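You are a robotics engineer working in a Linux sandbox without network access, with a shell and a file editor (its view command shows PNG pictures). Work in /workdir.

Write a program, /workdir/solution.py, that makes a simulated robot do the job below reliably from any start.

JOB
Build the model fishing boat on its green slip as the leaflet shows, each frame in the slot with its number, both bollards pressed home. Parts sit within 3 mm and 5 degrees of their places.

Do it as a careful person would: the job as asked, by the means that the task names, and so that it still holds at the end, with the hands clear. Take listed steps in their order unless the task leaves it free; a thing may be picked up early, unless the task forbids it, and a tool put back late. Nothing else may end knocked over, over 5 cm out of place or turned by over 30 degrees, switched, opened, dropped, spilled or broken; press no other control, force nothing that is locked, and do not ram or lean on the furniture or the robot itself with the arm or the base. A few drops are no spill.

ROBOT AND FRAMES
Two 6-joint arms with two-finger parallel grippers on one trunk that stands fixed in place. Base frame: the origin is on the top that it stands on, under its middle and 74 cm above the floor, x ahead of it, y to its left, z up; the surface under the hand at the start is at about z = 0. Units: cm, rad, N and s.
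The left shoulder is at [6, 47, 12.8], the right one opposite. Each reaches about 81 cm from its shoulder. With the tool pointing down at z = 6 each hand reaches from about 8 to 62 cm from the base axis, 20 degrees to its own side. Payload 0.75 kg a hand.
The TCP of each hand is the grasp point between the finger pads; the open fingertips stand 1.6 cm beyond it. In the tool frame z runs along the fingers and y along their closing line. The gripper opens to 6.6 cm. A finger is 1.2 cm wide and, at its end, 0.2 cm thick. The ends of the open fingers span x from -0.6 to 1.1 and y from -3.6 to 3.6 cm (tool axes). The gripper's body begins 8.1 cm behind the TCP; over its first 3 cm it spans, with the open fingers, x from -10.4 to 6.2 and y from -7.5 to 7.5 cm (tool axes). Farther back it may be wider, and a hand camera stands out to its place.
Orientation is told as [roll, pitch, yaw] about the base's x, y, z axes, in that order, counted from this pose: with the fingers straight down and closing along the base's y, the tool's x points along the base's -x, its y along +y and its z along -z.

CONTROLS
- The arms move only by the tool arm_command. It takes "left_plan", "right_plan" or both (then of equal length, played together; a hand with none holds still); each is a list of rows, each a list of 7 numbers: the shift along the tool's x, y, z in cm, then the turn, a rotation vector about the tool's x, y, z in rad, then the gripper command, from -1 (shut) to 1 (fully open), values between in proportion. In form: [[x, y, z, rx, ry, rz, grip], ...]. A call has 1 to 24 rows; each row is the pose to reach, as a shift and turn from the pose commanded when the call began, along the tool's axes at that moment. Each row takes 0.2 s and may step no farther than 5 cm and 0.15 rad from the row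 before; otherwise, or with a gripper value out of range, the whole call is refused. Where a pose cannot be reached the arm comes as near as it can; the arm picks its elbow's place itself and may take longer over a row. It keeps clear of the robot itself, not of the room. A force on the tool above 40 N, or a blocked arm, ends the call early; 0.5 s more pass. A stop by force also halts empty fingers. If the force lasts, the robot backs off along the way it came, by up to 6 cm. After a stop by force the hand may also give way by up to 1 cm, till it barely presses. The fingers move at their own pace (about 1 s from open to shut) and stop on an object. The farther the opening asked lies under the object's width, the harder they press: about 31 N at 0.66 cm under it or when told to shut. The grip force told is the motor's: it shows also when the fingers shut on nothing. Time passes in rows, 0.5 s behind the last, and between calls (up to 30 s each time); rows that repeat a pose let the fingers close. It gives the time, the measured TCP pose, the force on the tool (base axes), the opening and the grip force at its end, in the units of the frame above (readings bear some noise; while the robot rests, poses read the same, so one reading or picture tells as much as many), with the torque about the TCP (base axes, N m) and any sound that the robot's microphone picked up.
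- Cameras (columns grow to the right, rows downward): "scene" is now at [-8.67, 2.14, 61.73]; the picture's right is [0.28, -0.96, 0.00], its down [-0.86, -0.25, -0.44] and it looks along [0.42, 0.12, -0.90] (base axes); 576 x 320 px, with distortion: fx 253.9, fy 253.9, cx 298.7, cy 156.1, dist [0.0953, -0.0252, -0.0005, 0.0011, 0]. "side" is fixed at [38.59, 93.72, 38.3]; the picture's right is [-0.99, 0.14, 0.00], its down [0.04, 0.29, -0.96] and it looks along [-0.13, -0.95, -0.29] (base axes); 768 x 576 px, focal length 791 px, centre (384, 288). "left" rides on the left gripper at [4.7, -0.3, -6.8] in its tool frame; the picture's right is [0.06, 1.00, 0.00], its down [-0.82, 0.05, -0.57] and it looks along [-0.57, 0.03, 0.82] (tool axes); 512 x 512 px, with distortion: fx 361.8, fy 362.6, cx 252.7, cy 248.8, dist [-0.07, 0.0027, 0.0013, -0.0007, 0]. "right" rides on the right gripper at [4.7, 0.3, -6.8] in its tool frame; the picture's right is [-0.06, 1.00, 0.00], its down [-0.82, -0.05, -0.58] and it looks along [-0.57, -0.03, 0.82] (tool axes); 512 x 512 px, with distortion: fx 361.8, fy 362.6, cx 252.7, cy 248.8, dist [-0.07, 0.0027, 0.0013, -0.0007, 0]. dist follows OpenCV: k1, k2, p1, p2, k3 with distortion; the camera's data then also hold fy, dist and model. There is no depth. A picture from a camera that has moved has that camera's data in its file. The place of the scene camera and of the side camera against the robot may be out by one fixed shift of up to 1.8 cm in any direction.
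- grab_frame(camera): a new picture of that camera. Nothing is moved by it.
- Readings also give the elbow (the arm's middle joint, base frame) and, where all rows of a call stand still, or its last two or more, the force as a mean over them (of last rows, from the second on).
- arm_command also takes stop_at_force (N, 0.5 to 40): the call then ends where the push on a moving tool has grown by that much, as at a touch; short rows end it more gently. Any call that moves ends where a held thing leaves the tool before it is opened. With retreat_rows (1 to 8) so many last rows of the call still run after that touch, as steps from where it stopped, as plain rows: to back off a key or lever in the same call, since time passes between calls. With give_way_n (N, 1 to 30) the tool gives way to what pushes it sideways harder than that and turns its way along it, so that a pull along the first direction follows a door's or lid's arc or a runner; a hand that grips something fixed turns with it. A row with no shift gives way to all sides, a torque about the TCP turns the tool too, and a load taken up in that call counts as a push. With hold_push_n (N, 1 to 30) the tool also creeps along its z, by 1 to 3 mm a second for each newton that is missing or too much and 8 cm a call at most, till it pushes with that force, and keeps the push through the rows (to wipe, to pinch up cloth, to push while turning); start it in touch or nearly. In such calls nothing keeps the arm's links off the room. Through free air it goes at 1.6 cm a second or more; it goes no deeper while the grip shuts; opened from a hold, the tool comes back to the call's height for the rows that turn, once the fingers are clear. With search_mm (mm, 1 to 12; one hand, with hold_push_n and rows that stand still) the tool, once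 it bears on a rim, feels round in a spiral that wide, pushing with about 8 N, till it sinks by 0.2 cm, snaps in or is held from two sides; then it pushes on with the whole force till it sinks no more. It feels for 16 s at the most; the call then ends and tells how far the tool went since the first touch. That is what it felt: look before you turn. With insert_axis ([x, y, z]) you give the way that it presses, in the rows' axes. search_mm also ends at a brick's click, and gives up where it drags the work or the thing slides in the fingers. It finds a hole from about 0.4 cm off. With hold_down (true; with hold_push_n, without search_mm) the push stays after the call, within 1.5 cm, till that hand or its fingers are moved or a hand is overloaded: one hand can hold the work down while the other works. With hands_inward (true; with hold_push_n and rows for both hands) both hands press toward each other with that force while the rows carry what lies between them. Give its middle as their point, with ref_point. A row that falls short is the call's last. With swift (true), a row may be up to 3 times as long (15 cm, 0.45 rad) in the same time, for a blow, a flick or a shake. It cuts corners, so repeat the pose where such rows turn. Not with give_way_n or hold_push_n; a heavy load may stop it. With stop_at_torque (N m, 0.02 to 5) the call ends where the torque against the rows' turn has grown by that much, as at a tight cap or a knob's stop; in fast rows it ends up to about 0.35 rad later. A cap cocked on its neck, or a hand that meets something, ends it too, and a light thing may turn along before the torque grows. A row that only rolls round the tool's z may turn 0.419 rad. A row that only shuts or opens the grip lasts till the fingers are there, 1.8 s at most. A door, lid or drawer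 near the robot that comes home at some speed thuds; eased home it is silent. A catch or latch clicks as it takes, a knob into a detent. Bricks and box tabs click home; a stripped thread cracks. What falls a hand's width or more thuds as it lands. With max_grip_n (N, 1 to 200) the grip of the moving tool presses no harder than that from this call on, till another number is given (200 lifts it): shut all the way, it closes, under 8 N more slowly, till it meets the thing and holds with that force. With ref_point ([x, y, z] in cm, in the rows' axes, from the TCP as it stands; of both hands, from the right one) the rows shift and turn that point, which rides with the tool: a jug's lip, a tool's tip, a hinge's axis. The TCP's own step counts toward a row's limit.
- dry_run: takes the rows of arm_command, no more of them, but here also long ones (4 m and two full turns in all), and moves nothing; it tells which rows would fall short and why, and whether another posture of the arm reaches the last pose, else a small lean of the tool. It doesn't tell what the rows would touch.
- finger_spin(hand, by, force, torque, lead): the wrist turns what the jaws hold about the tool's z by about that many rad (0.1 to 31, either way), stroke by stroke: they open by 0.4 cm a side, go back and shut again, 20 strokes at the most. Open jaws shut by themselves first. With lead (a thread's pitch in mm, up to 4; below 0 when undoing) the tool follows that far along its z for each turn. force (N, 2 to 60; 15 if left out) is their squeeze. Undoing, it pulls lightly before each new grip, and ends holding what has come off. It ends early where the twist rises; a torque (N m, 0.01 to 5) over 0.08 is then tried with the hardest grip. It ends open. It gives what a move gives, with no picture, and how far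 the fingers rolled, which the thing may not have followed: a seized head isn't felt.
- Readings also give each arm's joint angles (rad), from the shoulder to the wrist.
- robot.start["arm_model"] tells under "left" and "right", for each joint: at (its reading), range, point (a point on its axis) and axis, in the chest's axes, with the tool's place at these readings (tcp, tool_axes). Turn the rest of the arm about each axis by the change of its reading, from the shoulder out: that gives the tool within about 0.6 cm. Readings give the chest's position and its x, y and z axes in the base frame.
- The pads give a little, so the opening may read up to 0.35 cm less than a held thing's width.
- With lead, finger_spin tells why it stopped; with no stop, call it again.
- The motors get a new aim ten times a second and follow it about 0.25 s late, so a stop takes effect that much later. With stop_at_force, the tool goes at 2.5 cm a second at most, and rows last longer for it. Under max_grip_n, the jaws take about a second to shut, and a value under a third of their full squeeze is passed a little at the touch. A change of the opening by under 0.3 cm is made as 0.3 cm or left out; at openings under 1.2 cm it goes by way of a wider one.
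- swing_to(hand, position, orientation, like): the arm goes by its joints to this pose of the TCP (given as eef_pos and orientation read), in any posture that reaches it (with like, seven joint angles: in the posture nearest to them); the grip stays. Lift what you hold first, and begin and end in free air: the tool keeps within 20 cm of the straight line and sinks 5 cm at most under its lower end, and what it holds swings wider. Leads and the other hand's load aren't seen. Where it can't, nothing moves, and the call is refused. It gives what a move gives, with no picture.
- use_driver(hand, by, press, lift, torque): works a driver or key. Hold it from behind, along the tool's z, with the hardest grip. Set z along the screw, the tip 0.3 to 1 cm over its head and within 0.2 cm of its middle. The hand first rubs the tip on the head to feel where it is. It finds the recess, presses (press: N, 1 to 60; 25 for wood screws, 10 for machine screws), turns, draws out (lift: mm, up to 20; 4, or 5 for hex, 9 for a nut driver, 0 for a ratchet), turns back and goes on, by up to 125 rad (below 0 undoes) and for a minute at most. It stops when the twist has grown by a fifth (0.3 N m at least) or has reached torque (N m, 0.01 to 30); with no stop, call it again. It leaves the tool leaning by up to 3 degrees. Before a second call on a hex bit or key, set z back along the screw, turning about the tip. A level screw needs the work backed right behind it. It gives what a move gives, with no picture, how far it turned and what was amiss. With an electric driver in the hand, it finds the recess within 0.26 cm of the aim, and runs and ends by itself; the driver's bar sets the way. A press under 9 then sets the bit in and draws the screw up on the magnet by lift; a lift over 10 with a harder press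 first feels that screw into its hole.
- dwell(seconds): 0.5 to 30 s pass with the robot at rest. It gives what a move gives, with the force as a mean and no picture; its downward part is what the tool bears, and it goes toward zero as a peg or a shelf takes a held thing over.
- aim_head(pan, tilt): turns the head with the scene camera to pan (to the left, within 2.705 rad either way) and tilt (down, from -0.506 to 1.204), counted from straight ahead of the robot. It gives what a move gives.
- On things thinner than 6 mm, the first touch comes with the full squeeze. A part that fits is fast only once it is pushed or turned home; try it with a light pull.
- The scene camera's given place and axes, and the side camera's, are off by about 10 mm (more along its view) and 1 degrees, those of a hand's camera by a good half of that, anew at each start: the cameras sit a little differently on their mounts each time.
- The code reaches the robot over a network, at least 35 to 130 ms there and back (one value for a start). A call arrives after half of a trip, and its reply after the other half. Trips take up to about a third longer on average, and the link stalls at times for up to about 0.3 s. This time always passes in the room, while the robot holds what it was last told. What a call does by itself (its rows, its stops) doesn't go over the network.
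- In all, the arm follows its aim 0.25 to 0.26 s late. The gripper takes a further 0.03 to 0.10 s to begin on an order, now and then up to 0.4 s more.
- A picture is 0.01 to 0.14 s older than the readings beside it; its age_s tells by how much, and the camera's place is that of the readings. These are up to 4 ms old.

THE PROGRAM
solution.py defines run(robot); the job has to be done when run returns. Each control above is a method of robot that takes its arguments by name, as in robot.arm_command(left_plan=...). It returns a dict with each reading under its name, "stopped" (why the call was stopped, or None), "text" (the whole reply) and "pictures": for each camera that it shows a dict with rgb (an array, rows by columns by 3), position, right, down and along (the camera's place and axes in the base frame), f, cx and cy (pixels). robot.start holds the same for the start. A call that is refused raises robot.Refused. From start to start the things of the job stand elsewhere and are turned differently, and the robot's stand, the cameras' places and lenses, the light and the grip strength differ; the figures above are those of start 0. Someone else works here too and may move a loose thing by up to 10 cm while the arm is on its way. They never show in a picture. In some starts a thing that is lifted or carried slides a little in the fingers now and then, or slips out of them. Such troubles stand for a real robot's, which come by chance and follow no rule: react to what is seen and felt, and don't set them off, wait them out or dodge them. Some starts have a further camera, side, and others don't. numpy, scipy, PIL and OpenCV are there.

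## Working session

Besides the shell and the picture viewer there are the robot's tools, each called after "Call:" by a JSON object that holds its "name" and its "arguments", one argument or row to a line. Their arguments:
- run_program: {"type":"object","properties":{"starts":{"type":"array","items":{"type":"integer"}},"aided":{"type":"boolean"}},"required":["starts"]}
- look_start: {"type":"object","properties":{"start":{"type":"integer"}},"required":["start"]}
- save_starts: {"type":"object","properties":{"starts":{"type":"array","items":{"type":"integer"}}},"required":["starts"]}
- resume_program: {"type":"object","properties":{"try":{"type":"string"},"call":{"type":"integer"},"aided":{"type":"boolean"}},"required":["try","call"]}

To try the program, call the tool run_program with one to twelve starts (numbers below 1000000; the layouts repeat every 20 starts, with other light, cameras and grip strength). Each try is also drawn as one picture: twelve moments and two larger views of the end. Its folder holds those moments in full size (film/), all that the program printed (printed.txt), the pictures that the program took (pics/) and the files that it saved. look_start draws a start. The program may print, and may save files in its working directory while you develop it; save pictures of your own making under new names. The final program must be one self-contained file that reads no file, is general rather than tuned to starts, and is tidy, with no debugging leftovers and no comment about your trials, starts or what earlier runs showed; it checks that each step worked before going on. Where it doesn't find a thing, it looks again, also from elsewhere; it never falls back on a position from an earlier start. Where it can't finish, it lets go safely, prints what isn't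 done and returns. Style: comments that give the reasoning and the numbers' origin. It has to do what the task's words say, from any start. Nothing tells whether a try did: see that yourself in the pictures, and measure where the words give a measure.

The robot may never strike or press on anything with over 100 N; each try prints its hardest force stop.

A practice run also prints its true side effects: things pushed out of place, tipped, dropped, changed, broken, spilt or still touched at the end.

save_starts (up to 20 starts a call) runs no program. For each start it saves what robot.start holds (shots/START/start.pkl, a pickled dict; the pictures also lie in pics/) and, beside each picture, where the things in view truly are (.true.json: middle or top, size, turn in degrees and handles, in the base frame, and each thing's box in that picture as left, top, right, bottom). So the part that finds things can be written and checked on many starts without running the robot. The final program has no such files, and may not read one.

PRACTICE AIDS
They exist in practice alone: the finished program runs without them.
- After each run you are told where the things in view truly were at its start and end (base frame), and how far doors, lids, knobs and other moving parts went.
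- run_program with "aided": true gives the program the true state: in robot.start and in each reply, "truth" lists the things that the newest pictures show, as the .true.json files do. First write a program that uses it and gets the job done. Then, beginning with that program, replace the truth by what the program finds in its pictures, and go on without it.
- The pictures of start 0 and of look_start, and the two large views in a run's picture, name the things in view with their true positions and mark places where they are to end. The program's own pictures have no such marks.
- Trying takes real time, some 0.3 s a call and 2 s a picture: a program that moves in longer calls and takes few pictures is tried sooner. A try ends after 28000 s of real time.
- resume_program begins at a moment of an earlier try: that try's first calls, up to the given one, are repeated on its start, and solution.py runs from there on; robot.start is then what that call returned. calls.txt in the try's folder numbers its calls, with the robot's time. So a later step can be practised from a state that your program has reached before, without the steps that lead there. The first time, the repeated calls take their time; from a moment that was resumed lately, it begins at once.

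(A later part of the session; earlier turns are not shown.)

```bash
cd /workdir && cat src/kit.py src/room.py
```

```text
from mesh import *

# ---- The kit ----
# All sizes were measured by fitting these shapes to hand-camera pictures of the kit (to about 0.02 cm).
# Places are in the board's frame: origin on the table under the slip's middle, x toward the leaflet, y aft.
# A part's origin is the middle of its underside, with its axes as it sits in the finished boat.

BOARD_TOP, BLOCK_TOP, KEEL_HEIGHT, FRAME_HEIGHT, DECK_THICK = 0.9, 4.7, 5.8, 5.2, 0.4
FLATS = (((10.5, 0), (31.95, 83.95), BOARD_TOP), ((0, 0), (8.94, 35.92), 2.87))     # the board and the slip
TABS = ((-8.8, 2.0), (8.8, 3.0))                              # y and length
SLOT_Y = {n: -11.0 + 4.4 * (n - 1) for n in range(1, 7)}
RACK_ORDER = (1, 6, 4, 2, 5, 3)
NOTCH_X = 2.6
PAD_Y, SOCKET_Y = (-13.0, 14.0), {'tall mast': -9.2, 'short mast': 10.8}
PLINTH_Y, PEG_Y, COAMING_Y = 5.4, 0.2, -4.6
HOLDER_Y = {'tall mast': -22.5, 'short mast': -27.5, 'bollard 1': -32.5, 'bollard 2': -37.5}
MAST_LENGTH = {'tall mast': 12.5, 'short mast': 9.0}
# A frame's half width, and the power of the superellipse that its side follows from a flat foot up.
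FRAME_SHAPE = {1: (2.69, 1.23), 2: (4.3, 1.7), 3: (5.1, 2.4), 4: (5.4, 3.2), 5: (4.9, 2.2), 6: (4.1, 1.5)}


def board_mesh():
    """The board with all that is fixed to it: the slip, its blocks, the racks and the holders."""
    m = Mesh()
    for (middle, size, top), bottom, paint in zip(FLATS, (0, BOARD_TOP), ('board', 'slip')):
        m.box(*middle, *size, bottom, top, paint)
    for y, length in TABS:
        m.socket(0, y, rect(2.2, length + 1.41), rect(0.54, length + 0.05), 2.87, BLOCK_TOP, 'block')
    for side in (-1, 1):
        for y, length in TABS:
            m.box(23.3 + side * 0.64, y, 0.69, length + 1, BOARD_TOP, 2.3, 'board')
        for k in range(6):
            m.box(-2.5 + 5.2 * k + side * 0.648, 33.5, 0.69, 4.39, BOARD_TOP, 2.3, 'board')
        for y in (20.8, 24.4):
            m.box(12.5 + side * 6.5, y, 0.8, 1.6, BOARD_TOP, 1.8, 'board')
        m.box(13.7, side * 8.5, 5.0, 0.8, BOARD_TOP, 1.8, 'board')
        m.box(11.5, -24.5 + side, 2.4, 0.78, BOARD_TOP, 1.5, 'board')
        m.box(20.5, -34.5 + side * 1.6, 3.2, 0.78, BOARD_TOP, 1.5, 'board')
    for name, y in HOLDER_Y.items():
        half, hole, top = (0.99, 0.445, 2.7) if name in MAST_LENGTH else (0.89, 0.34, 1.7)
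        m.socket(2, y, square(half), circle(hole), BOARD_TOP, top, 'board')
    return m


def keel_mesh():
    top = KEEL_HEIGHT
    side = [(14, 0), (14, 3.2), (17, 4.6), (17, 6.95), (16.85, 7.15), (15.95, 7.15), (15.8, 6.95), (15.8, top)]
    for y in sorted(SLOT_Y.values(), reverse=True):
        side += [(y + a, z) for a, z in mirrored([(0.41, top), (0.275, top - 0.2), (0.275, 3.2)])]
    side += [(-15.8, top), (-15.8, 6.95), (-15.95, 7.15), (-17.05, 7.15), (-17.2, 6.95), (-17.06, 6.0),
             (-16.37, 3.33), (-14.7, 0.87), (-12.2, 0)]
    for y, length in TABS:
        side += [(y - a, z) for a, z in mirrored([(length / 2, 0), (length / 2, -1.6)])]
    m = Mesh().prism(side, 0, -0.25, 0.25, 'ply').lead_in(0, 0.9, 0.5, 26.2, 0, 'ply')
    for y, length in TABS:
        m.lead_in(0, y, 0.5, length, -1.6, 'ply')
    for n, y in SLOT_Y.items():
        m.prism(circle(0.63) + (y, 1.8), 0, -0.26, 0.26, f'dot {n}')
    return m


def frame_mesh(n):
    width, power = FRAME_SHAPE[n]
    top, foot = FRAME_HEIGHT, 0.9
    half = [(0.26, 2.6), (0.26, 0.2), (0.4, 0)]
    half += [(foot + (width - foot) * (1 - (1 - z / top) ** power) ** (1 / power), z)
             for z in (0, 0.1, 0.4, 0.9, 1.6, 2.4, 3.3, 4.2, top)]
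    if n > 1:
        half += [(NOTCH_X + a, z) for a, z in mirrored([(0.54, top), (0.43, top - 0.2), (0.43, 4.37)])]
    m = Mesh().prism(mirrored(half), 1, -0.25, 0.25, 'ply')
    return m.prism(circle(0.64) + (0, 3.9), 1, -0.26, 0.26, f'dot {n}')


def deck_mesh():
    half = [(0.283, -15.77), (0.283, -16.8), (0.72, -16.8), (3.1, -11), (4.6, -6.6), (5.4, -2.2), (5.6, 2.2),
            (5.2, 6.6), (4.4, 11), (3.7, 14), (2.7, 16.8), (0.283, 16.8), (0.283, 15.77)]
    z = DECK_THICK
    m = Mesh().prism(mirrored(half), 2, 0, z, 'deck')
    for y in PAD_Y:
        m.socket(0, y, square(0.795), circle(0.31), z, 1.2, 'redwood')
    for y in SOCKET_Y.values():
        m.socket(0, y, circle(0.795), circle(0.4), z, 1.8, 'redwood')
    m.stack(0, PLINTH_Y, [(rect(4.12, 5.32), z), (rect(4.12, 5.32), 0.9), (rect(3.76, 4.96), 1.1)], 'redwood')
    m.turned(0, PEG_Y, [(0.485, z), (0.485, 1.5), (0.35, 1.7)], 'redwood')
    return m.socket(0, COAMING_Y, rect(3.99, 4.39), rect(3.2, 3.6), z, 1.7, 'redwood')


def wheelhouse_mesh():
    m = Mesh().socket(0, 0, rect(4.8, 6), rect(4.19, 5.39), 0, 4.2, 'white')
    for side in (-1, 1):
        for y in (-1.7, 0, 1.7):
            m.prism(rect(1.19, 1.09) + (y, 3.05), 0, side * 2.39, side * 2.41, 'glass')
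        for x in (-1, 1):
            m.prism(rect(1.49, 1.09) + (x, 3.05), 1, side * 2.99, side * 3.01, 'glass')
    return m


def lid_mesh(plate, plug, paint):
    levels = [(rect(*plug) - 0.15 * np.sign(rect(1, 1)), 0), (rect(*plug), 0.2), (rect(*plug), 0.8)]
    return Mesh().box(0, 0, *plate, 0.8, 1.2, paint).stack(0, 0, levels, 'spar')


def mast_mesh(length, tip):
    profile = [(0.27, 0), (0.39, 0.2), (0.39, 0.6 * length), (0.305, length - 1.58), (0.27, length - 0.1), (0.19, length)]
    return Mesh().turned(0, 0, profile, ['spar', 'spar', 'spar', tip, tip])


def finger_mesh(side):
    """A finger in the tool's frame with the gripper shut; each section is z, then x and y of its corners."""
    sections = [(1.6, -0.21, 0.78, 0.78, 0, 0.13), (-2.47, -1.7, 1.72, 1.59, 0.404, 1.94),
                (-3.46, -2.08, 2.2, 1.95, 0.513, 2.24), (-4.7, -2.55, 2.66, 2.71, 0.639, 2.32),
                (-5.4, -1.61, 1.83, 1.83, 0.6, 2.33), (-7.0, -1.61, 1.83, 1.83, 0.6, 2.33)]
    m = Mesh().loft([[(back, side * inner, z), (front, side * inner, z), (corner, side * outer, z),
                      (back, side * outer, z)] for z, back, front, corner, inner, outer in sections], 'robot')
    return m.box(0.1, side * 3.0, 3.8, 2.4, -7.0, -4.4, 'unknown', sure=False)


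# The rest of an arm as boxes: the link that carries each (6 is the tool), its middle, size and pitch.
ARM_BOXES = [(6, (0.1, 0, -8.2), (4.6, 14.2, 3.0), 0), (6, (-0.4, 0, -12.8), (5.0, 4.4, 6.4), 0),
             (6, (5.2, 0, -7.8), (1.6, 1.6, 1.6), -0.6), (6, (-7.7, 0, -11.4), (4.8, 4.8, 3.0), 0.44),
             (6, (-4.2, 0, -12.4), (3.4, 2.4, 2.4), 0), (4, (0.3, 0, 2.2), (6.6, 5.4, 8.0), 0),
             (3, (0, 0, -5.0), (4.4, 6.0, 12.0), 0), (2, (0, 0, 9.0), (5.0, 7.0, 24.0), 0),
             (1, (0, 0, 15.0), (8.0, 9.0, 32.0), 0)]


def box_mesh(size, paint, sure=False):
    return Mesh().box(0, 0, size[0], size[1], -size[2] / 2, size[2] / 2, paint, sure=sure).done()


def make_meshes():
    meshes = {'board': board_mesh(), 'keel': keel_mesh(), 'deck': deck_mesh(), 'wheelhouse': wheelhouse_mesh(),
              'hatch': lid_mesh((4.4, 4.8), (3.12, 3.52), 'hatch'), 'roof': lid_mesh((5.4, 6.6), (4.12, 5.32), 'roof'),
              'funnel': Mesh().turned(0, 0, [(0.975, 0), (0.975, 4.62), (1, 4.63), (1, 5.7), (0.9, 5.8)],
                                      ['ochre', 'black', 'black', 'black']),
              'tall mast': mast_mesh(12.5, 'white'), 'short mast': mast_mesh(9.0, 'black'),
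              'finger +': finger_mesh(1), 'finger -': finger_mesh(-1),
              'table': Mesh().box(9, -1.5, 84, 135, -1, 0, 'table', sure=False),
              'post': Mesh().turned(0, 0, [(7, 0), (7, 9), (3.5, 13), (3.5, 60)], 'unknown', sure=False),
              'foot': Mesh().turned(0, 0, [(10.5, 0), (10.5, 2), (7.5, 2.5), (7.5, 16)], 'unknown', sure=False),
              # The leaflet leans back by 30 degrees; its foot varies by 2 cm, so its edges are not used.
              'leaflet': Mesh().prism([(28.5, 0), (44.5, 28), (48, 0)], 1, -20, 21, 'unknown', sure=False)}
    for n in SLOT_Y:
        meshes[f'frame {n}'] = frame_mesh(n)
    for n in (1, 2):
        meshes[f'stringer {n}'] = Mesh().box(0, 0, 0.8, 20.4, 0, 0.8, 'walnut')
        meshes[f'bollard {n}'] = Mesh().turned(0, 0, [(0.17, 0), (0.29, 0.2), (0.29, 0.69), (0.53, 0.69), (0.53, 1.8),
                                                      (0.66, 1.8), (0.66, 2.03), (0.51, 2.15)], 'black')
    return {name: mesh.done() for name, mesh in meshes.items()}


MESHES = make_meshes()
ARM_MESHES = [(link, box_mesh(size, 'robot'), pose(middle, rot(EY * pitch))) for link, middle, size, pitch in ARM_BOXES]

STAND = [('post', pose())] + [('foot', pose(SHOULDER[hand] * (1, 1, 0))) for hand in HANDS]     # in the base frame


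def racked():
    """Where the board's racks, rests and holders keep the parts that have one."""
    across = rot(EZ * np.pi / 2)
    places = {'keel': pose((23.3, 0, 2.7)), 'deck': pose((13.7, 0, 1.8))}
    places.update({name: pose((2, HOLDER_Y[name], BOARD_TOP)) for name in MAST_LENGTH})
    places.update({f'frame {n}': pose((-2.5 + 5.2 * k, 33.5, BOARD_TOP), across) for k, n in enumerate(RACK_ORDER)})
    places.update({f'stringer {n}': pose((12.5, y, 1.8), across) for n, y in ((1, 20.8), (2, 24.4))})
    return places
from scipy.spatial import cKDTree
from find import *

# ---- Keeping clear ----
# The things in the room are clouds of points, the moving arm and its load are balls.

FINE, COARSE = 0.25, 0.9
LEVER = np.array([45, 45, 35, 15, 20, 10])           # about how far (cm) a radian of each joint moves the hand

# The arms stay within these bounds in x and y: 3 cm short of the two walls that the table stands against, short of
# the things on the next bench, and not far behind the robot.
NEAREST, FARTHEST = np.array([-48, -66]), np.array([48, 74])
LEAFLET = Mesh().prism([(27.3, 0), (43, 29), (50, 0)], 1, -24, 24, 'unknown').done()       # at its nearest


def finger_balls():
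    """Balls (x, y, z, radius) that fill the finger on the tool's +y side, with the gripper shut."""
    corners = MESHES['finger +'].V[:-8].reshape(-1, 4, 3)[::-1]
    balls, z = [], 1.5
    while z > -7:
        back, front, inner, outer = (np.interp(z, corners[:, 0, 2], corners[:, k, axis])
                                     for k, axis in ((0, 0), (1, 0), (0, 1), (2, 1)))
        r = max((outer - inner) / 2, 0.1)
        balls += [(x, (inner + outer) / 2, z, 1.1 * r) for x in np.linspace(back + 0.8 * r, front - 0.8 * r, 4)]
        z -= max(1.4 * r, 0.3)
    return np.array(balls)


def arm_balls():
    """For each link, balls that fill its boxes, with 0.5 cm to spare because those are known only roughly."""
    balls = {}
    for link, middle, size, pitch in ARM_BOXES[:-1]:
        count = np.round(np.array(size) / min(size)).astype(int)
        cells = (np.indices(count).reshape(3, -1).T + 0.5) / count - 0.5
        centres = apply(pose(middle, rot(EY * pitch)), cells * size)
        balls.setdefault(link, []).append(np.insert(centres, 3, 0.43 * np.linalg.norm(size / count) + 0.5, axis=1))
    return {link: np.concatenate(rows) for link, rows in balls.items()}


FINGER_BALLS, ARM_BALLS = finger_balls(), arm_balls()


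def jaw_balls(opening):
    one = FINGER_BALLS + (0, opening / 2, 0, 0)
    return np.vstack([one, one * (1, -1, 1, 1)])


def gap(tree, centres, radii, cap):
    """The least gap, up to cap, between each of many sets of balls and a cloud, the table or the room's bounds."""
    d = tree.query(centres, eps=0.05, distance_upper_bound=cap + radii.max())[0]
    inside = np.minimum(centres[..., :2] - NEAREST, FARTHEST - centres[..., :2]).min(-1)
    return (np.minimum(np.minimum(d, inside), centres[..., 2]) - radii).min(-1).clip(max=cap)


def between(a, b, step=1.0):
    """Joint angles from a to b, so close that the hand moves about one step (cm) from each to the next."""
    return np.linspace(a, b, int(np.linalg.norm((b - a) * LEVER) / step) + 2)


class Room:
    """What one arm has to keep clear of: the board, the given parts, the robot's stand and perhaps the other arm."""

    def __init__(self, belief, hand, parts, partner=()):
        """parts are pairs of a name and a pose, partner pairs of the other arm's joint angles and its opening."""
        self.hand, self.stand, self.rng = hand, belief.value['stand'], belief.rng
        small = [(MESHES['board'], np.eye(4))] + [(MESHES[name], T) for name, T in parts]
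        large = [(LEAFLET, np.eye(4))] + [(MESHES[name], self.stand @ T) for name, T in STAND]
        for q, opening in partner:
            frames = self.stand @ np.array(links(other(hand), q))
            small += [(MESHES['finger ' + side], frames[6] @ pose((0, y * opening, 0))) for side, y in zip('+-', (0.5, -0.5))]
            large += [(mesh, frames[link] @ T) for link, mesh, T in ARM_MESHES]
        self.fine, self.coarse = (
            cKDTree(np.concatenate([apply(T, cloud(mesh, spacing)) for mesh, T in small]
                                   + [apply(T, cloud(mesh, COARSE)) for mesh, T in large]), 32, False, False, False)
            for spacing in (FINE, COARSE))

    def clearance(self, q, opening, load=None, cap=0.8):
        """How far (cm, up to cap) the arm is from everything at each row of joint angles.

        load is a held part's name and its pose in the tool's frame."""
        frames = [self.stand @ T for T in links(self.hand, q)]
        centres = [apply(frames[link], balls[:, :3]) for link, balls in ARM_BALLS.items()]
        radii = [balls[:, 3] for balls in ARM_BALLS.values()]
        least = gap(self.coarse, np.concatenate(centres, -2), np.concatenate(radii), cap)
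        # A wrist that is bent far brings the hand's body against the forearm, which is 3.5 cm in radius.
        outer = ARM_BALLS[6][np.hypot(*ARM_BALLS[6].T[:2]) > 5]
        body = apply(inv(frames[3]) @ frames[6], outer[:, :3])
        body[..., 2] = body[..., 2].clip(0)
        least = np.minimum(least, 3 * (np.linalg.norm(body, axis=-1) - outer[:, 3] - 3.5).min(-1))
        balls = jaw_balls(opening)
        if load:
            balls = np.vstack([balls, np.insert(apply(load[1], cloud(MESHES[load[0]], COARSE)), 3, 0.2, axis=1)])
        todo = least > 0
        tree = self.fine if cap < 1 else self.coarse
        least[todo] = np.minimum(least[todo], gap(tree, apply(frames[6][todo], balls[:, :3]), balls[:, 3], cap))
        return least

    def route(self, a, b, opening, load=None, margin=2.0):
        """Corners of a way from a to b in joint space, or None. Two trees grow from the ends till they meet.

        The moving arm trails and sags by about 1 cm, hence the margin; near a tight end it may be less."""
        ends = np.array([a, b])
        tight, least_slack = self.clearance(ends, opening, load, margin) - 0.3, min(slack(ends).min(), 0.05) - 0.01

        def free(p, q):
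            """The points of the straight way from p toward q, up to the first that is too close."""
            way = between(p, q)
            need = (tight + 0.1 * np.linalg.norm((way[:, None] - ends) * LEVER, axis=2)).min(1).clip(max=margin - 0.01)
            bad = np.flatnonzero((self.clearance(way, opening, load, margin) < need) | (slack(way) < least_slack))
            return (way[:max(bad[0] - 1, 1)], False) if len(bad) else (way, True)

        if free(a, b)[1]:
            return [a, b]
        trees = [[[a]], [[b]]]
        for attempt in range(150):
            mine, theirs = trees[attempt % 2], trees[1 - attempt % 2]
            # Most obstacles are passed by going up and drawing the arm in, so the trees grow that way at first.
            T = fk(self.hand, ends[attempt % 2] + (ends[1 - attempt % 2] - ends[attempt % 2]) * self.rng.random() ** 4
                   * (attempt > 3))
            T[2, 3] += self.rng.uniform(4, 9 + attempt / 3)
            goal = ik(self.hand, T) + self.rng.standard_normal(6) * min(attempt / 100, 0.6)
            goal = goal.clip(LOWEST + 0.05, HIGHEST - 0.05)
            for tree in (mine, theirs):
                branch = min(tree, key=lambda way: np.linalg.norm((way[-1] - goal) * LEVER))
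                way, through = free(branch[-1], goal)
                goal = way[-1]
                tree.append(branch + [goal])
            if through:
                corners = trees[0][-1] + trees[1][-1][-2::-1]
                for pull in (1, 0.5, 1, 0.5, 0.25):
                    for k in range(len(corners) - 2, 0, -1):
                        q = corners[k] + pull * ((corners[k - 1] + corners[k + 1]) / 2 - corners[k])
                        if free(corners[k - 1], q)[1] and free(q, corners[k + 1])[1]:
                            corners[k:k + 1] = [q] * (pull < 1)
                return corners
        return None
```

```bash
cd /workdir && cat src/arm.py src/grasp.py src/job.py
```

```text
from room import *

# ---- Moving the arms ----


class Trouble(Exception):
    """A step did not go as planned."""


class Arm:
    """Drives one arm by its joint angles, since that is where sag and friction act."""

    # From moves in free air (rad): how far each joint hangs under its full load, and trails when it has moved.
    SAG = np.array([0, -0.027, -0.008, -0.012, -0.010, 0])
    DRAG = np.array([0.004, 0.009, 0.006, 0.0025, 0.002, 0.004])

    def __init__(self, robot, belief, hand):
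        self.robot, self.belief, self.hand = robot, belief, hand
        self.aim, self.grip, self.trim, self.reply = belief.q[hand], 1.0, np.zeros(6), robot.start

    def note(self, reply):
        self.reply = reply
        for hand in HANDS:
            self.belief.read(hand, joints(reply, hand), reply[hand + '_width'])

    def aims(self, way):
        """The commands that lead the joints from where they are along these true angles."""
        way = np.array(way)
        moves = np.diff(np.vstack([self.belief.angles(self.hand), way]), axis=0)
        pull, aims = np.zeros(6), []
        for q, move in zip(way, moves):
            pull = (pull + move / 0.004).clip(-1, 1)
            q = q - self.belief.error(self.hand, q)
            aims.append(q + self.SAG * Belief.load(self.hand, q) + self.DRAG * pull + self.trim)
        return aims

    def swing(self, q):
        """Goes to these joint readings by an absolute command, so that the commanded pose is known afterwards."""
        T = fk(self.hand, q)
        turn = Rot.from_matrix(T[:3, :3] @ np.diag([-1.0, 1, -1])).as_euler('xyz')
        self.note(self.robot.swing_to(hand=self.hand, position=T[:3, 3].tolist(), orientation=turn.tolist(),
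                                      like=np.insert(q, 2, 0).tolist()))
        self.aim, self.trim = q, np.zeros(6)

    def play(self, aims, **options):
        """Plays one row for each aim."""
        for k in range(0, len(aims), 24):
            T = fk(self.hand, self.aim)
            rows = [difference(T, fk(self.hand, q)).tolist() + [self.grip] for q in aims[k:k + 24]]
            self.note(self.robot.arm_command(**{self.hand + '_plan': rows}, **options))
            self.aim = aims[k + len(rows) - 1]
            q = self.belief.q[self.hand]
            if self.reply['stopped'] or np.linalg.norm((self.aim - q) * LEVER) > 6:
                debug('STOP', self.aim.round(2), q.round(2), self.reply.get('text', '')[:400])
                self.aim = q
                raise Trouble(f"the {self.hand} arm stopped short: {self.reply['stopped']}")

    def follow(self, way, step):
        """Moves along a close chain of true joint angles, by about step (cm) a row, easing in and out."""
        chain = np.array([self.aim] + self.aims(way))
        T = fk(self.hand, chain)
        length = np.maximum(np.linalg.norm(np.diff(T[:, :3, 3], axis=0), axis=1) / step,
                            np.linalg.norm(rotvec(inv(T[:-1]) @ T[1:]), axis=1) / min(0.05 * step, 0.12))
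        length = np.r_[0, np.cumsum(length + 1e-9)]
        count = int(length[-1]) + 3
        pace = np.minimum(np.minimum(np.arange(1, count + 1), np.arange(count, 0, -1)), 2)
        at = np.cumsum(pace) / pace.sum() * length[-1]
        self.play(list(np.column_stack([np.interp(at, length, column) for column in chain.T])))

    def line(self, T):
        """True joint angles along the straight line from where the tool is to T."""
        start = self.belief.tool(self.hand)
        step = difference(start, T)
        count = int(np.linalg.norm(step * (1, 1, 1, 10, 10, 10)) / 0.3) + 1
        way = self.belief.solve(self.hand, np.array([start @ nudge(step * (k + 1) / count) for k in range(count)]))
        if np.abs(np.diff(np.vstack([self.belief.angles(self.hand), way]), axis=0)).max() > 0.3:
            raise Trouble(f'the {self.hand} arm cannot go straight there')
        return way

    def slide(self, T, step=0.6, learn=True):
        """A straight move. In free air, what it misses by goes into the next command."""
        way = self.line(T)
        moved = np.abs(way[-1] - self.belief.angles(self.hand)) > 0.004
        self.follow(way, step)
        if learn:
            self.trim += (0.6 * np.where(moved, 1, 0.5) * (way[-1] - self.belief.angles(self.hand))).clip(-0.006, 0.006)

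    def jaws(self, opening):
        grip = float(np.clip(2 * opening / WIDEST - 1, -1, 1))
        if grip != self.grip:
            self.grip = grip
            self.play([self.aim])

    def shut(self, force):
        self.grip = -1.0
        self.play([self.aim], max_grip_n=force)
        self.play([self.aim] * 2)
from scipy.spatial.distance import cdist
from arm import *

# ---- Where the parts go, and how they can be held ----

FRAMES = [f'frame {n}' for n in SLOT_Y]
DECK_TOP = (0, 0, DECK_THICK)
# Each part in the leaflet's order: what it sits on, its place there, and at what heights above that it has to slip in.
# A frame's own slot goes over the keel first, and halfway down it enters the keel's slot.
JOINTS = {'keel': ('board', (0, 0, BLOCK_TOP + 0.2), (1.6,)),
          **{f'frame {n}': ('keel', (0, y, KEEL_HEIGHT - FRAME_HEIGHT), (5.2, 2.6)) for n, y in SLOT_Y.items()},
          'stringer 1': ('keel', (-NOTCH_X, 2.2, KEEL_HEIGHT - 0.82), (0.82,)),
          'stringer 2': ('keel', (NOTCH_X, 2.2, KEEL_HEIGHT - 0.82), (0.82,)),
          'deck': ('keel', (0, 0, KEEL_HEIGHT), (1.35,)),
          'wheelhouse': ('deck', (0, PLINTH_Y, DECK_THICK), (0.7,)),
          'hatch': ('deck', (0, COAMING_Y, 0.9), (0.8,)),
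          'funnel': ('deck', (0, PEG_Y, DECK_THICK), (1.3,)),
          'roof': ('wheelhouse', (0, 0, 3.4), (0.8,)),
          **{f'bollard {n}': ('deck', (0, y, 0.51), (0.69,)) for n, y in enumerate(PAD_Y, 1)},
          **{name: ('deck', (0, y, DECK_THICK), (1.4,)) for name, y in SOCKET_Y.items()}}
AROUND = np.arange(24) * np.pi / 12


def turns(name):
    """The turns about its upright that leave a part the same."""
    angles = AROUND if is_round(name) else (0,) if name in ('keel', 'deck') else (0, np.pi)
    return np.array([pose(R=rot(EZ * angle)) for angle in angles])


def pinches(name):
    """Where a part can be pinched: the point, the closing line, the width, how far the tips go past it, a cost.

    The costly ones are for a part that lies flat, upside down or hemmed in."""
    if name == 'keel':
        return [((0, y, 3.9), EX, 0.5, 0, abs(y) / 4) for y in (-4.4, 0, 4.4)] + [((0, 0, 2.8), EZ, 5.9, 0, 3)]
    if kind(name) == 'frame':
        return [((x, 0, 3.8), EY, 0.5, 0, 0) for x in (-1.4, 1.4)] + [((x, 0, 2.6), EZ, 5.2, 0, 3) for x in (-0.65, 0.65)]
    if kind(name) == 'stringer':
        return [((0, y, 0.3), EX, 0.8, 0, abs(y) / 4) for y in (-2.2, 0, 2.2)]
    if name == 'deck':
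        return [((0, COAMING_Y, 1.0), EY, 4.39, 0, 0), ((0, COAMING_Y, 1.0), EX, 3.99, 0, 2)]
    if name == 'wheelhouse':
        return [((0, 0, 2.6), EX, 4.8, 0, 0), ((0, 0, 2.1), EY, 6.0, -0.6, 3)]
    if name == 'roof':
        return [((0, 0, 1.0), EX, 5.4, 0.4, 0), ((0, 0, 0.5), EX, 4.12, 0, 3)]
    if name == 'hatch':
        return [((0, 0, 1.0), EX, 4.4, 0.4, 0), ((0, 0, 1.0), EY, 4.8, 0.4, 0), ((0, 0, 0.5), EX, 3.12, 0, 3)]
    ways = {'funnel': [(3.0, 1.95, 0.6, 0.2), (3.8, 1.95, 0.6, 0), (4.8, 1.95, 0.6, 0.2), (1.2, 1.95, 0.6, 2)],
            'bollard': [(1.35, 1.06, 0.25, 0), (1.35, 1.06, 0.1, 0.5)],
            'mast': [(3.5, 0.78, 0.7, 0.4), (5.2, 0.78, 0.7, 0), (7.2, 0.7, 0.7, 0.6), (4.5, 0.78, 0.1, 2)]}[kind(name)]
    return ([((0, 0, height), rot(EZ * angle) @ EX, *way) for height, *way in ways for angle in AROUND[:12]]
            + [((0, 0, 1.07), EZ, 2.15, 0.25, 3)] * (kind(name) == 'bollard'))


BACK = pose((0, 0, -3.0))           # the fingers come in along their length from this far
SPARE = 1.2                         # and are open this much wider than the part


@lru_cache(maxsize=None)
def grasps(name):
    """All ways to hold a part: the tool's poses in its frame, the widths and the costs."""
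    rows = []
    tree = cKDTree(cloud(MESHES[name], FINE))
    for point, closing, width, depth, cost in pinches(name):
        across = np.cross(closing, EX) if abs(closing[2]) > 0.5 else -EZ
        R = [axes(rot(closing * angle) @ across, sense * closing) for angle in AROUND for sense in (1, -1)]
        G = np.array([pose(point + r @ (EZ * depth - TIP), r) for r in R])
        balls = np.vstack([jaw_balls(width + 0.5), jaw_balls(width + 0.5) - (0, 0, 1.5, 0), ARM_BALLS[6]])
        clear = (tree.query(apply(G, balls[:, :3]), distance_upper_bound=4)[0] - balls[:, 3]).min(1) > 0
        rows += [(g, width, cost) for g in G[clear]]
    return tuple(np.array(column) for column in zip(*rows))


def twins(name):
    """For each grasp of a round part, the first one that is the same but for a turn about the part's axis."""
    _, first, back = np.unique(grasps(name)[0][:, 2].round(2) + 0.0, axis=0, return_index=True, return_inverse=True)
    return first[back]


def ease(belief, room, tools, widths, rise):
    """A cost for each of many poses in which the tool takes or leaves a part; infinite where it cannot.

    The open fingers must come in from behind, and the shut ones must be able to go up by rise."""
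    hand = room.hand
    q = belief.solve(hand, np.stack([tools, tools @ BACK, pose(rise) @ tools, tools @ pose(BACK[:3, 3] / 2)], 1))
    free = slack(q - belief.value[hand + ' offset']).min(1)
    cost = np.full(len(tools), np.inf)
    sensible = (free > 0.04) & (np.ptp(q, axis=1).max(1) < 0.7) & (tools[:, 2, 2] < 0.3)
    for width in np.unique(widths):
        k = np.flatnonzero((widths == width) & sensible)
        if len(k):
            room_left = room.clearance(q[k], min(width + SPARE, WIDEST)).min(1)
            cost[k] = np.where(room_left > 0.1, 0.15 / room_left.clip(0.1) + 0.1 / free[k], np.inf)
    return cost + 0.5 * np.arccos(-tools[:, 2, 2].clip(-1, 1)) ** 2


def hand_balls(opening):
    return np.vstack([jaw_balls(opening), ARM_BALLS[6], ARM_BALLS[4] - (0, 0, HAND, 0)])


def crowding(giver, width, takers, widths):
    """A cost for each of many second hands on a part that one hand holds; infinite where they come too close."""
    mine = hand_balls(width + SPARE)
    centres = apply(giver, mine[:, :3])
    apart = np.zeros(len(takers))
    for k, (G, other_width) in enumerate(zip(takers, widths)):
        theirs = hand_balls(other_width + SPARE)
        apart[k] = (cdist(centres, apply(G, theirs[:, :3])) - mine[:, 3:] - theirs[:, 3]).min()
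    # The arms come from opposite sides, so the tools should make a wide angle.
    return np.where(apart > 0.8, 1 / apart.clip(0.8) + 2 * (takers[:, :3, 2] @ giver[:3, 2]).clip(0), np.inf)
from scout import *

# ---- The job ----

# From a part's middle to the farthest place where it meets its seat.
REACH = dict(keel=(0, 8.8, 0), frame=(0.5, 0, 0), stringer=(0, 8.8, 0), deck=(0, 16, 0), wheelhouse=(2, 2.6, 0),
             hatch=(1.6, 1.8, 0), roof=(2, 2.6, 0), funnel=(0, 0, 0), bollard=(0, 0, 0), mast=(0, 0, 0))
PASSING, LAYING = 3.0, 9.0       # the costs of passing a part to the other hand, and of laying it down to take it anew


def fmt(d):
    return '%s mm %s deg' % ((np.array(d[:3]) * 10).round(1), np.degrees(d[3:]).round(1))


class Builder(Scout):
    def seat(self, name):
        """Where a part belongs, given where the part that carries it lies."""
        mate, place, _ = JOINTS[name]
        return self.belief.pose(mate) @ pose(place)

    def misfit(self, name):
        """How far a part is from its seat: the shift of its middle (cm) and its turn (degrees)."""
        mesh, off = MESHES[name], inv(self.seat(name)) @ self.belief.pose(name)
        turn = np.arccos(min(off[2, 2], 1)) if is_round(name) else np.linalg.norm(rotvec(off @ turns(name)), axis=1).min()
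        return np.linalg.norm(apply(off, mesh.centre) - mesh.centre), np.degrees(turn)

    # Choosing hands and grasps

    def rise(self, name):
        """How far a part must go straight up to be clear of its seat."""
        return EZ * (JOINTS[name][2][0] + 1.6)

    def lift(self, name):
        """How far a part must go straight up to be clear of what it lies in; a rack is at most 1.8 cm deep."""
        return EZ * max(3.5, self.rise(name)[2] * (self.misfit(name)[0] < 4))

    def costs(self, hand, name, places, G, widths, rise):
        """For each of these places of a part and each of these grasps, the cost of taking or leaving it so."""
        tools = (np.array(places)[:, None] @ G).reshape(-1, 4, 4)
        cost = ease(self.belief, self.room(hand, [name], []), tools, np.tile(widths, len(places)), rise)
        return cost.reshape(len(places), len(G))

    def seat_costs(self, hand, name, G, widths):
        """The cost of putting a part in its seat with each grasp, for each way round."""
        return self.costs(hand, name, self.seat(name) @ turns(name), G, widths, self.rise(name))

    def put_costs(self, name):
        """For each hand, the cost of putting a part in its seat with each of its grasps."""
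        G, widths, _ = grasps(name)
        # For a round part, the grasps that differ only by a turn about its axis cost the same.
        kinds, back = np.unique(twins(name) if is_round(name) else np.arange(len(G)), return_inverse=True)
        return {hand: self.seat_costs(hand, name, G[kinds], widths[kinds]).min(0)[back] for hand in HANDS}

    def passing(self, name, put, giver, width):
        """The cost of each grasp for a hand that takes a part from the other's grasp and puts it in its seat."""
        G, widths, extra = grasps(name)
        cost, k = put + extra, np.isfinite(put)
        cost[k] += PASSING + crowding(giver, width, G[k], widths[k])
        return cost

    def plan(self, name):
        """The hand and grasp with which a part is best taken from where it lies."""
        G, widths, extra = grasps(name)
        put = self.put_costs(name)
        take = {hand: self.costs(hand, name, [self.belief.pose(name)], G, widths, self.lift(name))[0] + extra for hand in HANDS}
        totals = {hand: take[hand] + put[hand].clip(max=LAYING) for hand in HANDS}
        if min(total.min() for total in totals.values()) > 6:
            for hand in HANDS:
                for k in np.argsort(take[hand])[:min(np.isfinite(take[hand]).sum(), 30)]:
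                    onward = self.passing(name, put[other(hand)], G[k], widths[k]).min()
                    totals[hand][k] = min(totals[hand][k], take[hand][k] + onward)
        hand = min(totals, key=lambda hand: totals[hand].min())
        k = totals[hand].argmin()
        if not np.isfinite(totals[hand][k]):
            raise Trouble('neither hand can get at it')
        debug('plan', name, hand, totals[hand][k].round(2), 'put', put[hand][k].round(2), apply(G[k], TIP).round(1), G[k][:3, 2].round(2), G[k][:3, 0].round(2))
        return hand, G[k], widths[k]

    # Taking

    def expect(self, hand, name):
        if belied(self.look(hand), name):
            raise Trouble('it is not where it was')

    def take(self, hand, name, G, width):
        b, arm = self.belief, self.arms[hand]
        giver = b.holder[name] if b.holder[name] in HANDS else None
        tools = np.array([b.pose(name) @ G @ pose((0, 0, z)) for z in (-3, -1.5, 0)])
        room, lift = self.room(hand, [name], None if giver else []), self.lift(name)
        opening = next((w for w in width + np.array([2.6, 1.9]) if room.clearance(b.solve(hand, tools), w).min() > 0.4), width + SPARE)
        if not giver:
            self.rest(other(hand))
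        arm.jaws(min(opening, WIDEST))
        self.travel(hand, b.solve(hand, tools[0]))
        self.expect(hand, name)
        arm.slide(b.pose(name) @ G @ pose((0, 0, -1.2)))
        self.expect(hand, name)
        arm.slide(b.pose(name) @ G)
        debug('at grasp', fmt(difference(b.pose(name) @ G, b.tool(hand))))
        before = b.holder[name]
        b.hand_over(name, hand)
        arm.shut(25)
        debug('width', b.width[hand], arm.reply[hand + '_finger_force'])
        # The pads give, so the opening reads up to 0.35 cm less than the part's width.
        if not max(width - 0.45, 0.2) < b.width[hand] < width + 0.25:
            b.hand_over(name, before)
            arm.jaws(min(opening, WIDEST))
            raise Trouble('the fingers did not shut on it')
        # The fingers bring the part to their middle.
        b.loosen(name, (0.05, 0.15, 0.05), (0.03, 0.02, 0.03), b.tool(hand) @ pose(TIP))
        if giver:
            self.arms[giver].jaws(b.width[giver] + SPARE)
            self.arms[giver].slide(b.tool(giver) @ pose((0, 0, -4)), 1.0)
        else:
            arm.slide(pose(lift) @ b.tool(hand), 0.8)
        self.expect(hand, name)
        debug('in hand', fmt(difference(G, inv(b.value[name]))))

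    def offer(self, hand, name, G):
        """Holds a part where the other hand can take it by the grasp G, if there is such a place."""
        b, rng = self.belief, self.belief.rng
        n = 6000
        places = np.tile(np.eye(4), (n, 1, 1))
        places[:, :3, :3] = Rot.random(n, random_state=rng).as_matrix()
        places[:, :3, 3] = rng.uniform((-3, -14, 18), (14, 14, 26), (n, 3))
        tools = {hand: places @ inv(b.value[name]), other(hand): places @ G}
        q = {h: b.solve(h, tools[h]) for h in HANDS}
        back = b.solve(other(hand), tools[other(hand)] @ BACK)
        cost = sum(0.3 / slack(x).clip(1e-3) + 0.15 * (x[:, 3] ** 2 + 0.3 * x[:, 5] ** 2) for x in (*q.values(), back))
        for k in np.argsort(cost)[:20]:
            mine = self.room(hand, partner=[]).clearance(q[hand][k:k + 1], b.width[hand], self.load(hand), 3)
            theirs = self.room(other(hand), [name], [q[hand][k]]).clearance(np.array([q[other(hand)][k], back[k]]), 2.0)
            if cost[k] < 15 and mine.min() > 2.9 and theirs.min() > 0.5:
                self.rest(other(hand))
                self.travel(hand, q[hand][k])
                return True
        return False

    def pass_on(self, hand, name):
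        """Passes a part to the other hand, if that can then put it in its seat."""
        b, taker = self.belief, other(hand)
        G, widths, _ = grasps(name)
        cost = self.passing(name, self.put_costs(name)[taker], inv(b.value[name]), b.width[hand])
        for k in np.argsort(cost)[:4]:
            if cost[k] < 12 and self.offer(hand, name, G[k]):
                debug('pass', name, cost[k].round(2))
                self.take(taker, name, G[k], widths[k])
                return True
        return False

    def lay_down(self, hand):
        """Lays a held part on free ground, if possible so that a hand can take it from there to its seat."""
        b, arm, rng, n = self.belief, self.arms[hand], self.belief.rng, 4000
        name = b.held(hand)
        mesh, grip = MESHES[name], inv(b.value[name])
        # The last way to lay it is as it hangs from the fingers, though it may then fall over.
        ways = [rest @ turn for rest in resting(name) for turn in turns(name)] + [grounded(mesh, -grip[:3, 2])]
        ways = np.array([T for T in ways if (T @ grip)[2, 2] < -0.6])
        way = rng.integers(len(ways), size=n)
        places = np.tile(np.eye(4), (n, 1, 1))
        places[:, :3, :3] = Rot.from_rotvec(rng.uniform(-np.pi, np.pi, (n, 1)) * EZ).as_matrix()
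        places[:, :2, 3] = rng.uniform((-14, -30), (20, 30), (n, 2))
        places[:, 2, 3] = floor(places[:, :2, 3])
        places = places @ ways[way]
        points = apply(places, cloud(mesh, max(COARSE, mesh.radius / 6)))
        room = self.room(hand, partner=[])
        free = (room.coarse.query(points + 2 * EZ, distance_upper_bound=2)[0].min(1) > 1.9) & (np.ptp(floor(points[..., :2]), axis=1) == 0)
        free &= room.coarse.query(places[:, :3, 3] + 4 * EZ, distance_upper_bound=4)[0] > 3.5
        places, way = places[free][:400], way[free][:400]
        cost = self.costs(hand, name, pose(0.15 * EZ) @ places, grip[None], np.array([b.width[hand]]), 3.5 * EZ)[:, 0]
        cost += 5 * (way == len(ways) - 1)
        best = np.argsort(cost)[:min(np.isfinite(cost).sum(), 60)]
        if not len(best):
            raise Trouble('there is no place to lay it down')
        G, widths, extra = grasps(name)
        onward = np.full(len(best), LAYING)
        for taker, put in self.put_costs(name).items():
            k = np.isfinite(put)
            if k.any():
                onward = np.minimum(onward, (self.costs(taker, name, places[best], G[k], widths[k], 3.5 * EZ) + (put + extra)[k]).min(1))
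        place = places[best[(cost[best] + onward).argmin()]]
        debug('lay', name, place[:3, 3].round(1), place[2, :3].round(2), (cost[best] + onward).min().round(2))
        self.rest(other(hand))
        self.travel(hand, b.solve(hand, pose(3.5 * EZ) @ place @ grip))
        for height in (1.2, 0.05):
            self.look(hand)
            arm.slide(pose(height * EZ) @ place @ inv(b.value[name]), 0.5)
        self.release(hand, name, 'board')

    # Putting

    def best_seat(self, hand, name):
        """The turn of its seat in which a held part is best put down, or None if this grasp cannot do it."""
        b = self.belief
        cost = self.seat_costs(hand, name, inv(b.value[name])[None], np.array([b.width[hand] - 0.3]))[:, 0]
        return turns(name)[cost.argmin()] if np.isfinite(cost.min()) else None

    def sway(self, name, belief):
        """How uncertain (cm) the places where a part meets its seat are, mainly sideways."""
        ends = apply(belief.pose(name), np.outer((1, -1), REACH[kind(name)]))
        return max(np.linalg.norm(belief.doubt(name, JOINTS[name][0], end) * (1, 1, 0.3, 1, 1, 0)) for end in ends)

    def watch(self, eye, name, way, tries=3):
        """The free hand looks at a part in the other's fingers till its place against its seat is sure."""
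        b = self.belief
        self.arms[eye].jaws(WIDEST)
        for _ in range(tries):
            # A view that can tell the part's place all by itself is wanted, since the part may slip later on.
            later = b.copy()
            later.loosen(name, 0.05, 0.01)
            point = apply(b.pose(name), (0, 0, -0.8))
            self.travel(eye, self.viewpoint(eye, point, lambda seen: self.sway(name, seen), later, partner=way))
            self.expect(eye, name)
            debug('  sway %.2f' % (10 * self.sway(name, b)))
            if self.sway(name, b) < 0.05:
                break

    def put(self, hand, name, turn):
        b, arm, eye = self.belief, self.arms[hand], other(hand)
        mate, _, rims = JOINTS[name]
        ends = np.outer((1, -1), REACH[kind(name)])

        def tool(height):
            return self.seat(name) @ turn @ pose((0, 0, height)) @ inv(b.value[name])

        def off():
            """How far the ends of the part are beside their places, and the heights of the lower and the higher."""
            d = apply(inv(self.seat(name) @ turn) @ b.pose(name), ends) - ends
            debug('      off', (d * 10).round(1).tolist(), arm.reply[hand + '_contact_force'])
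            return np.linalg.norm(d[:, :2], axis=1).max(), d[:, 2].min(), d[:, 2].max()

        def press(height):
            arm.slide(tool(height), 0.3, False)
            b.loosen(name, 0.03, 0.01, b.tool(hand) @ pose(TIP))
            self.look(eye)
            return off()[2]

        way = b.solve(hand, np.array([tool(rims[0] + 1.6), tool(0), tool(0) @ BACK]))
        if self.room(eye, [name], way).clearance(b.angles(eye)[None], WIDEST, None, 3)[0] < 2.9:
            self.rest(eye)
        self.travel(hand, way[0])
        self.expect(hand, name)
        self.watch(eye, name, way)
        for rim in rims:
            for peck in range(14):
                arm.slide(tool(rim + 0.4), 0.3)
                if peck == 0:
                    self.look(eye)
                if off()[0] < 0.1 + 0.01 * peck and press(rim - 0.55) < rim - 0.25:
                    break
                arm.slide(tool(rim + 1.2), 0.3, False)
            else:
                raise Trouble('it does not go in')
        if press(-0.3) > 0.25:
            raise Trouble('it does not go down')
        self.release(hand, name, mate)
        self.look(eye)
        self.look(hand)
        debug('seated', name, fmt(difference(self.seat(name) @ turn, b.pose(name))), b.doubt(name, mate).round(3))

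    def release(self, hand, name, holder):
        b, arm = self.belief, self.arms[hand]
        arm.slide(b.tool(hand), learn=False)
        b.hand_over(name, holder)
        arm.jaws(min(b.width[hand] + SPARE, WIDEST))
        b.loosen(name, 0.05, 0.015)
        arm.slide(b.tool(hand) @ BACK, 1.0)

    def fit(self, name):
        b = self.belief
        for _ in range(6):
            hand = b.holder[name] if b.holder[name] in HANDS else None
            turn = hand and self.best_seat(hand, name)
            if turn is not None:
                return self.put(hand, name, turn)
            if not hand:
                taker, G, width = self.plan(name)
                self.take(taker, name, G, width)
            elif not self.pass_on(hand, name):
                self.lay_down(hand)
                self.check(name)
        raise Trouble('no grasp leads to its place')
```

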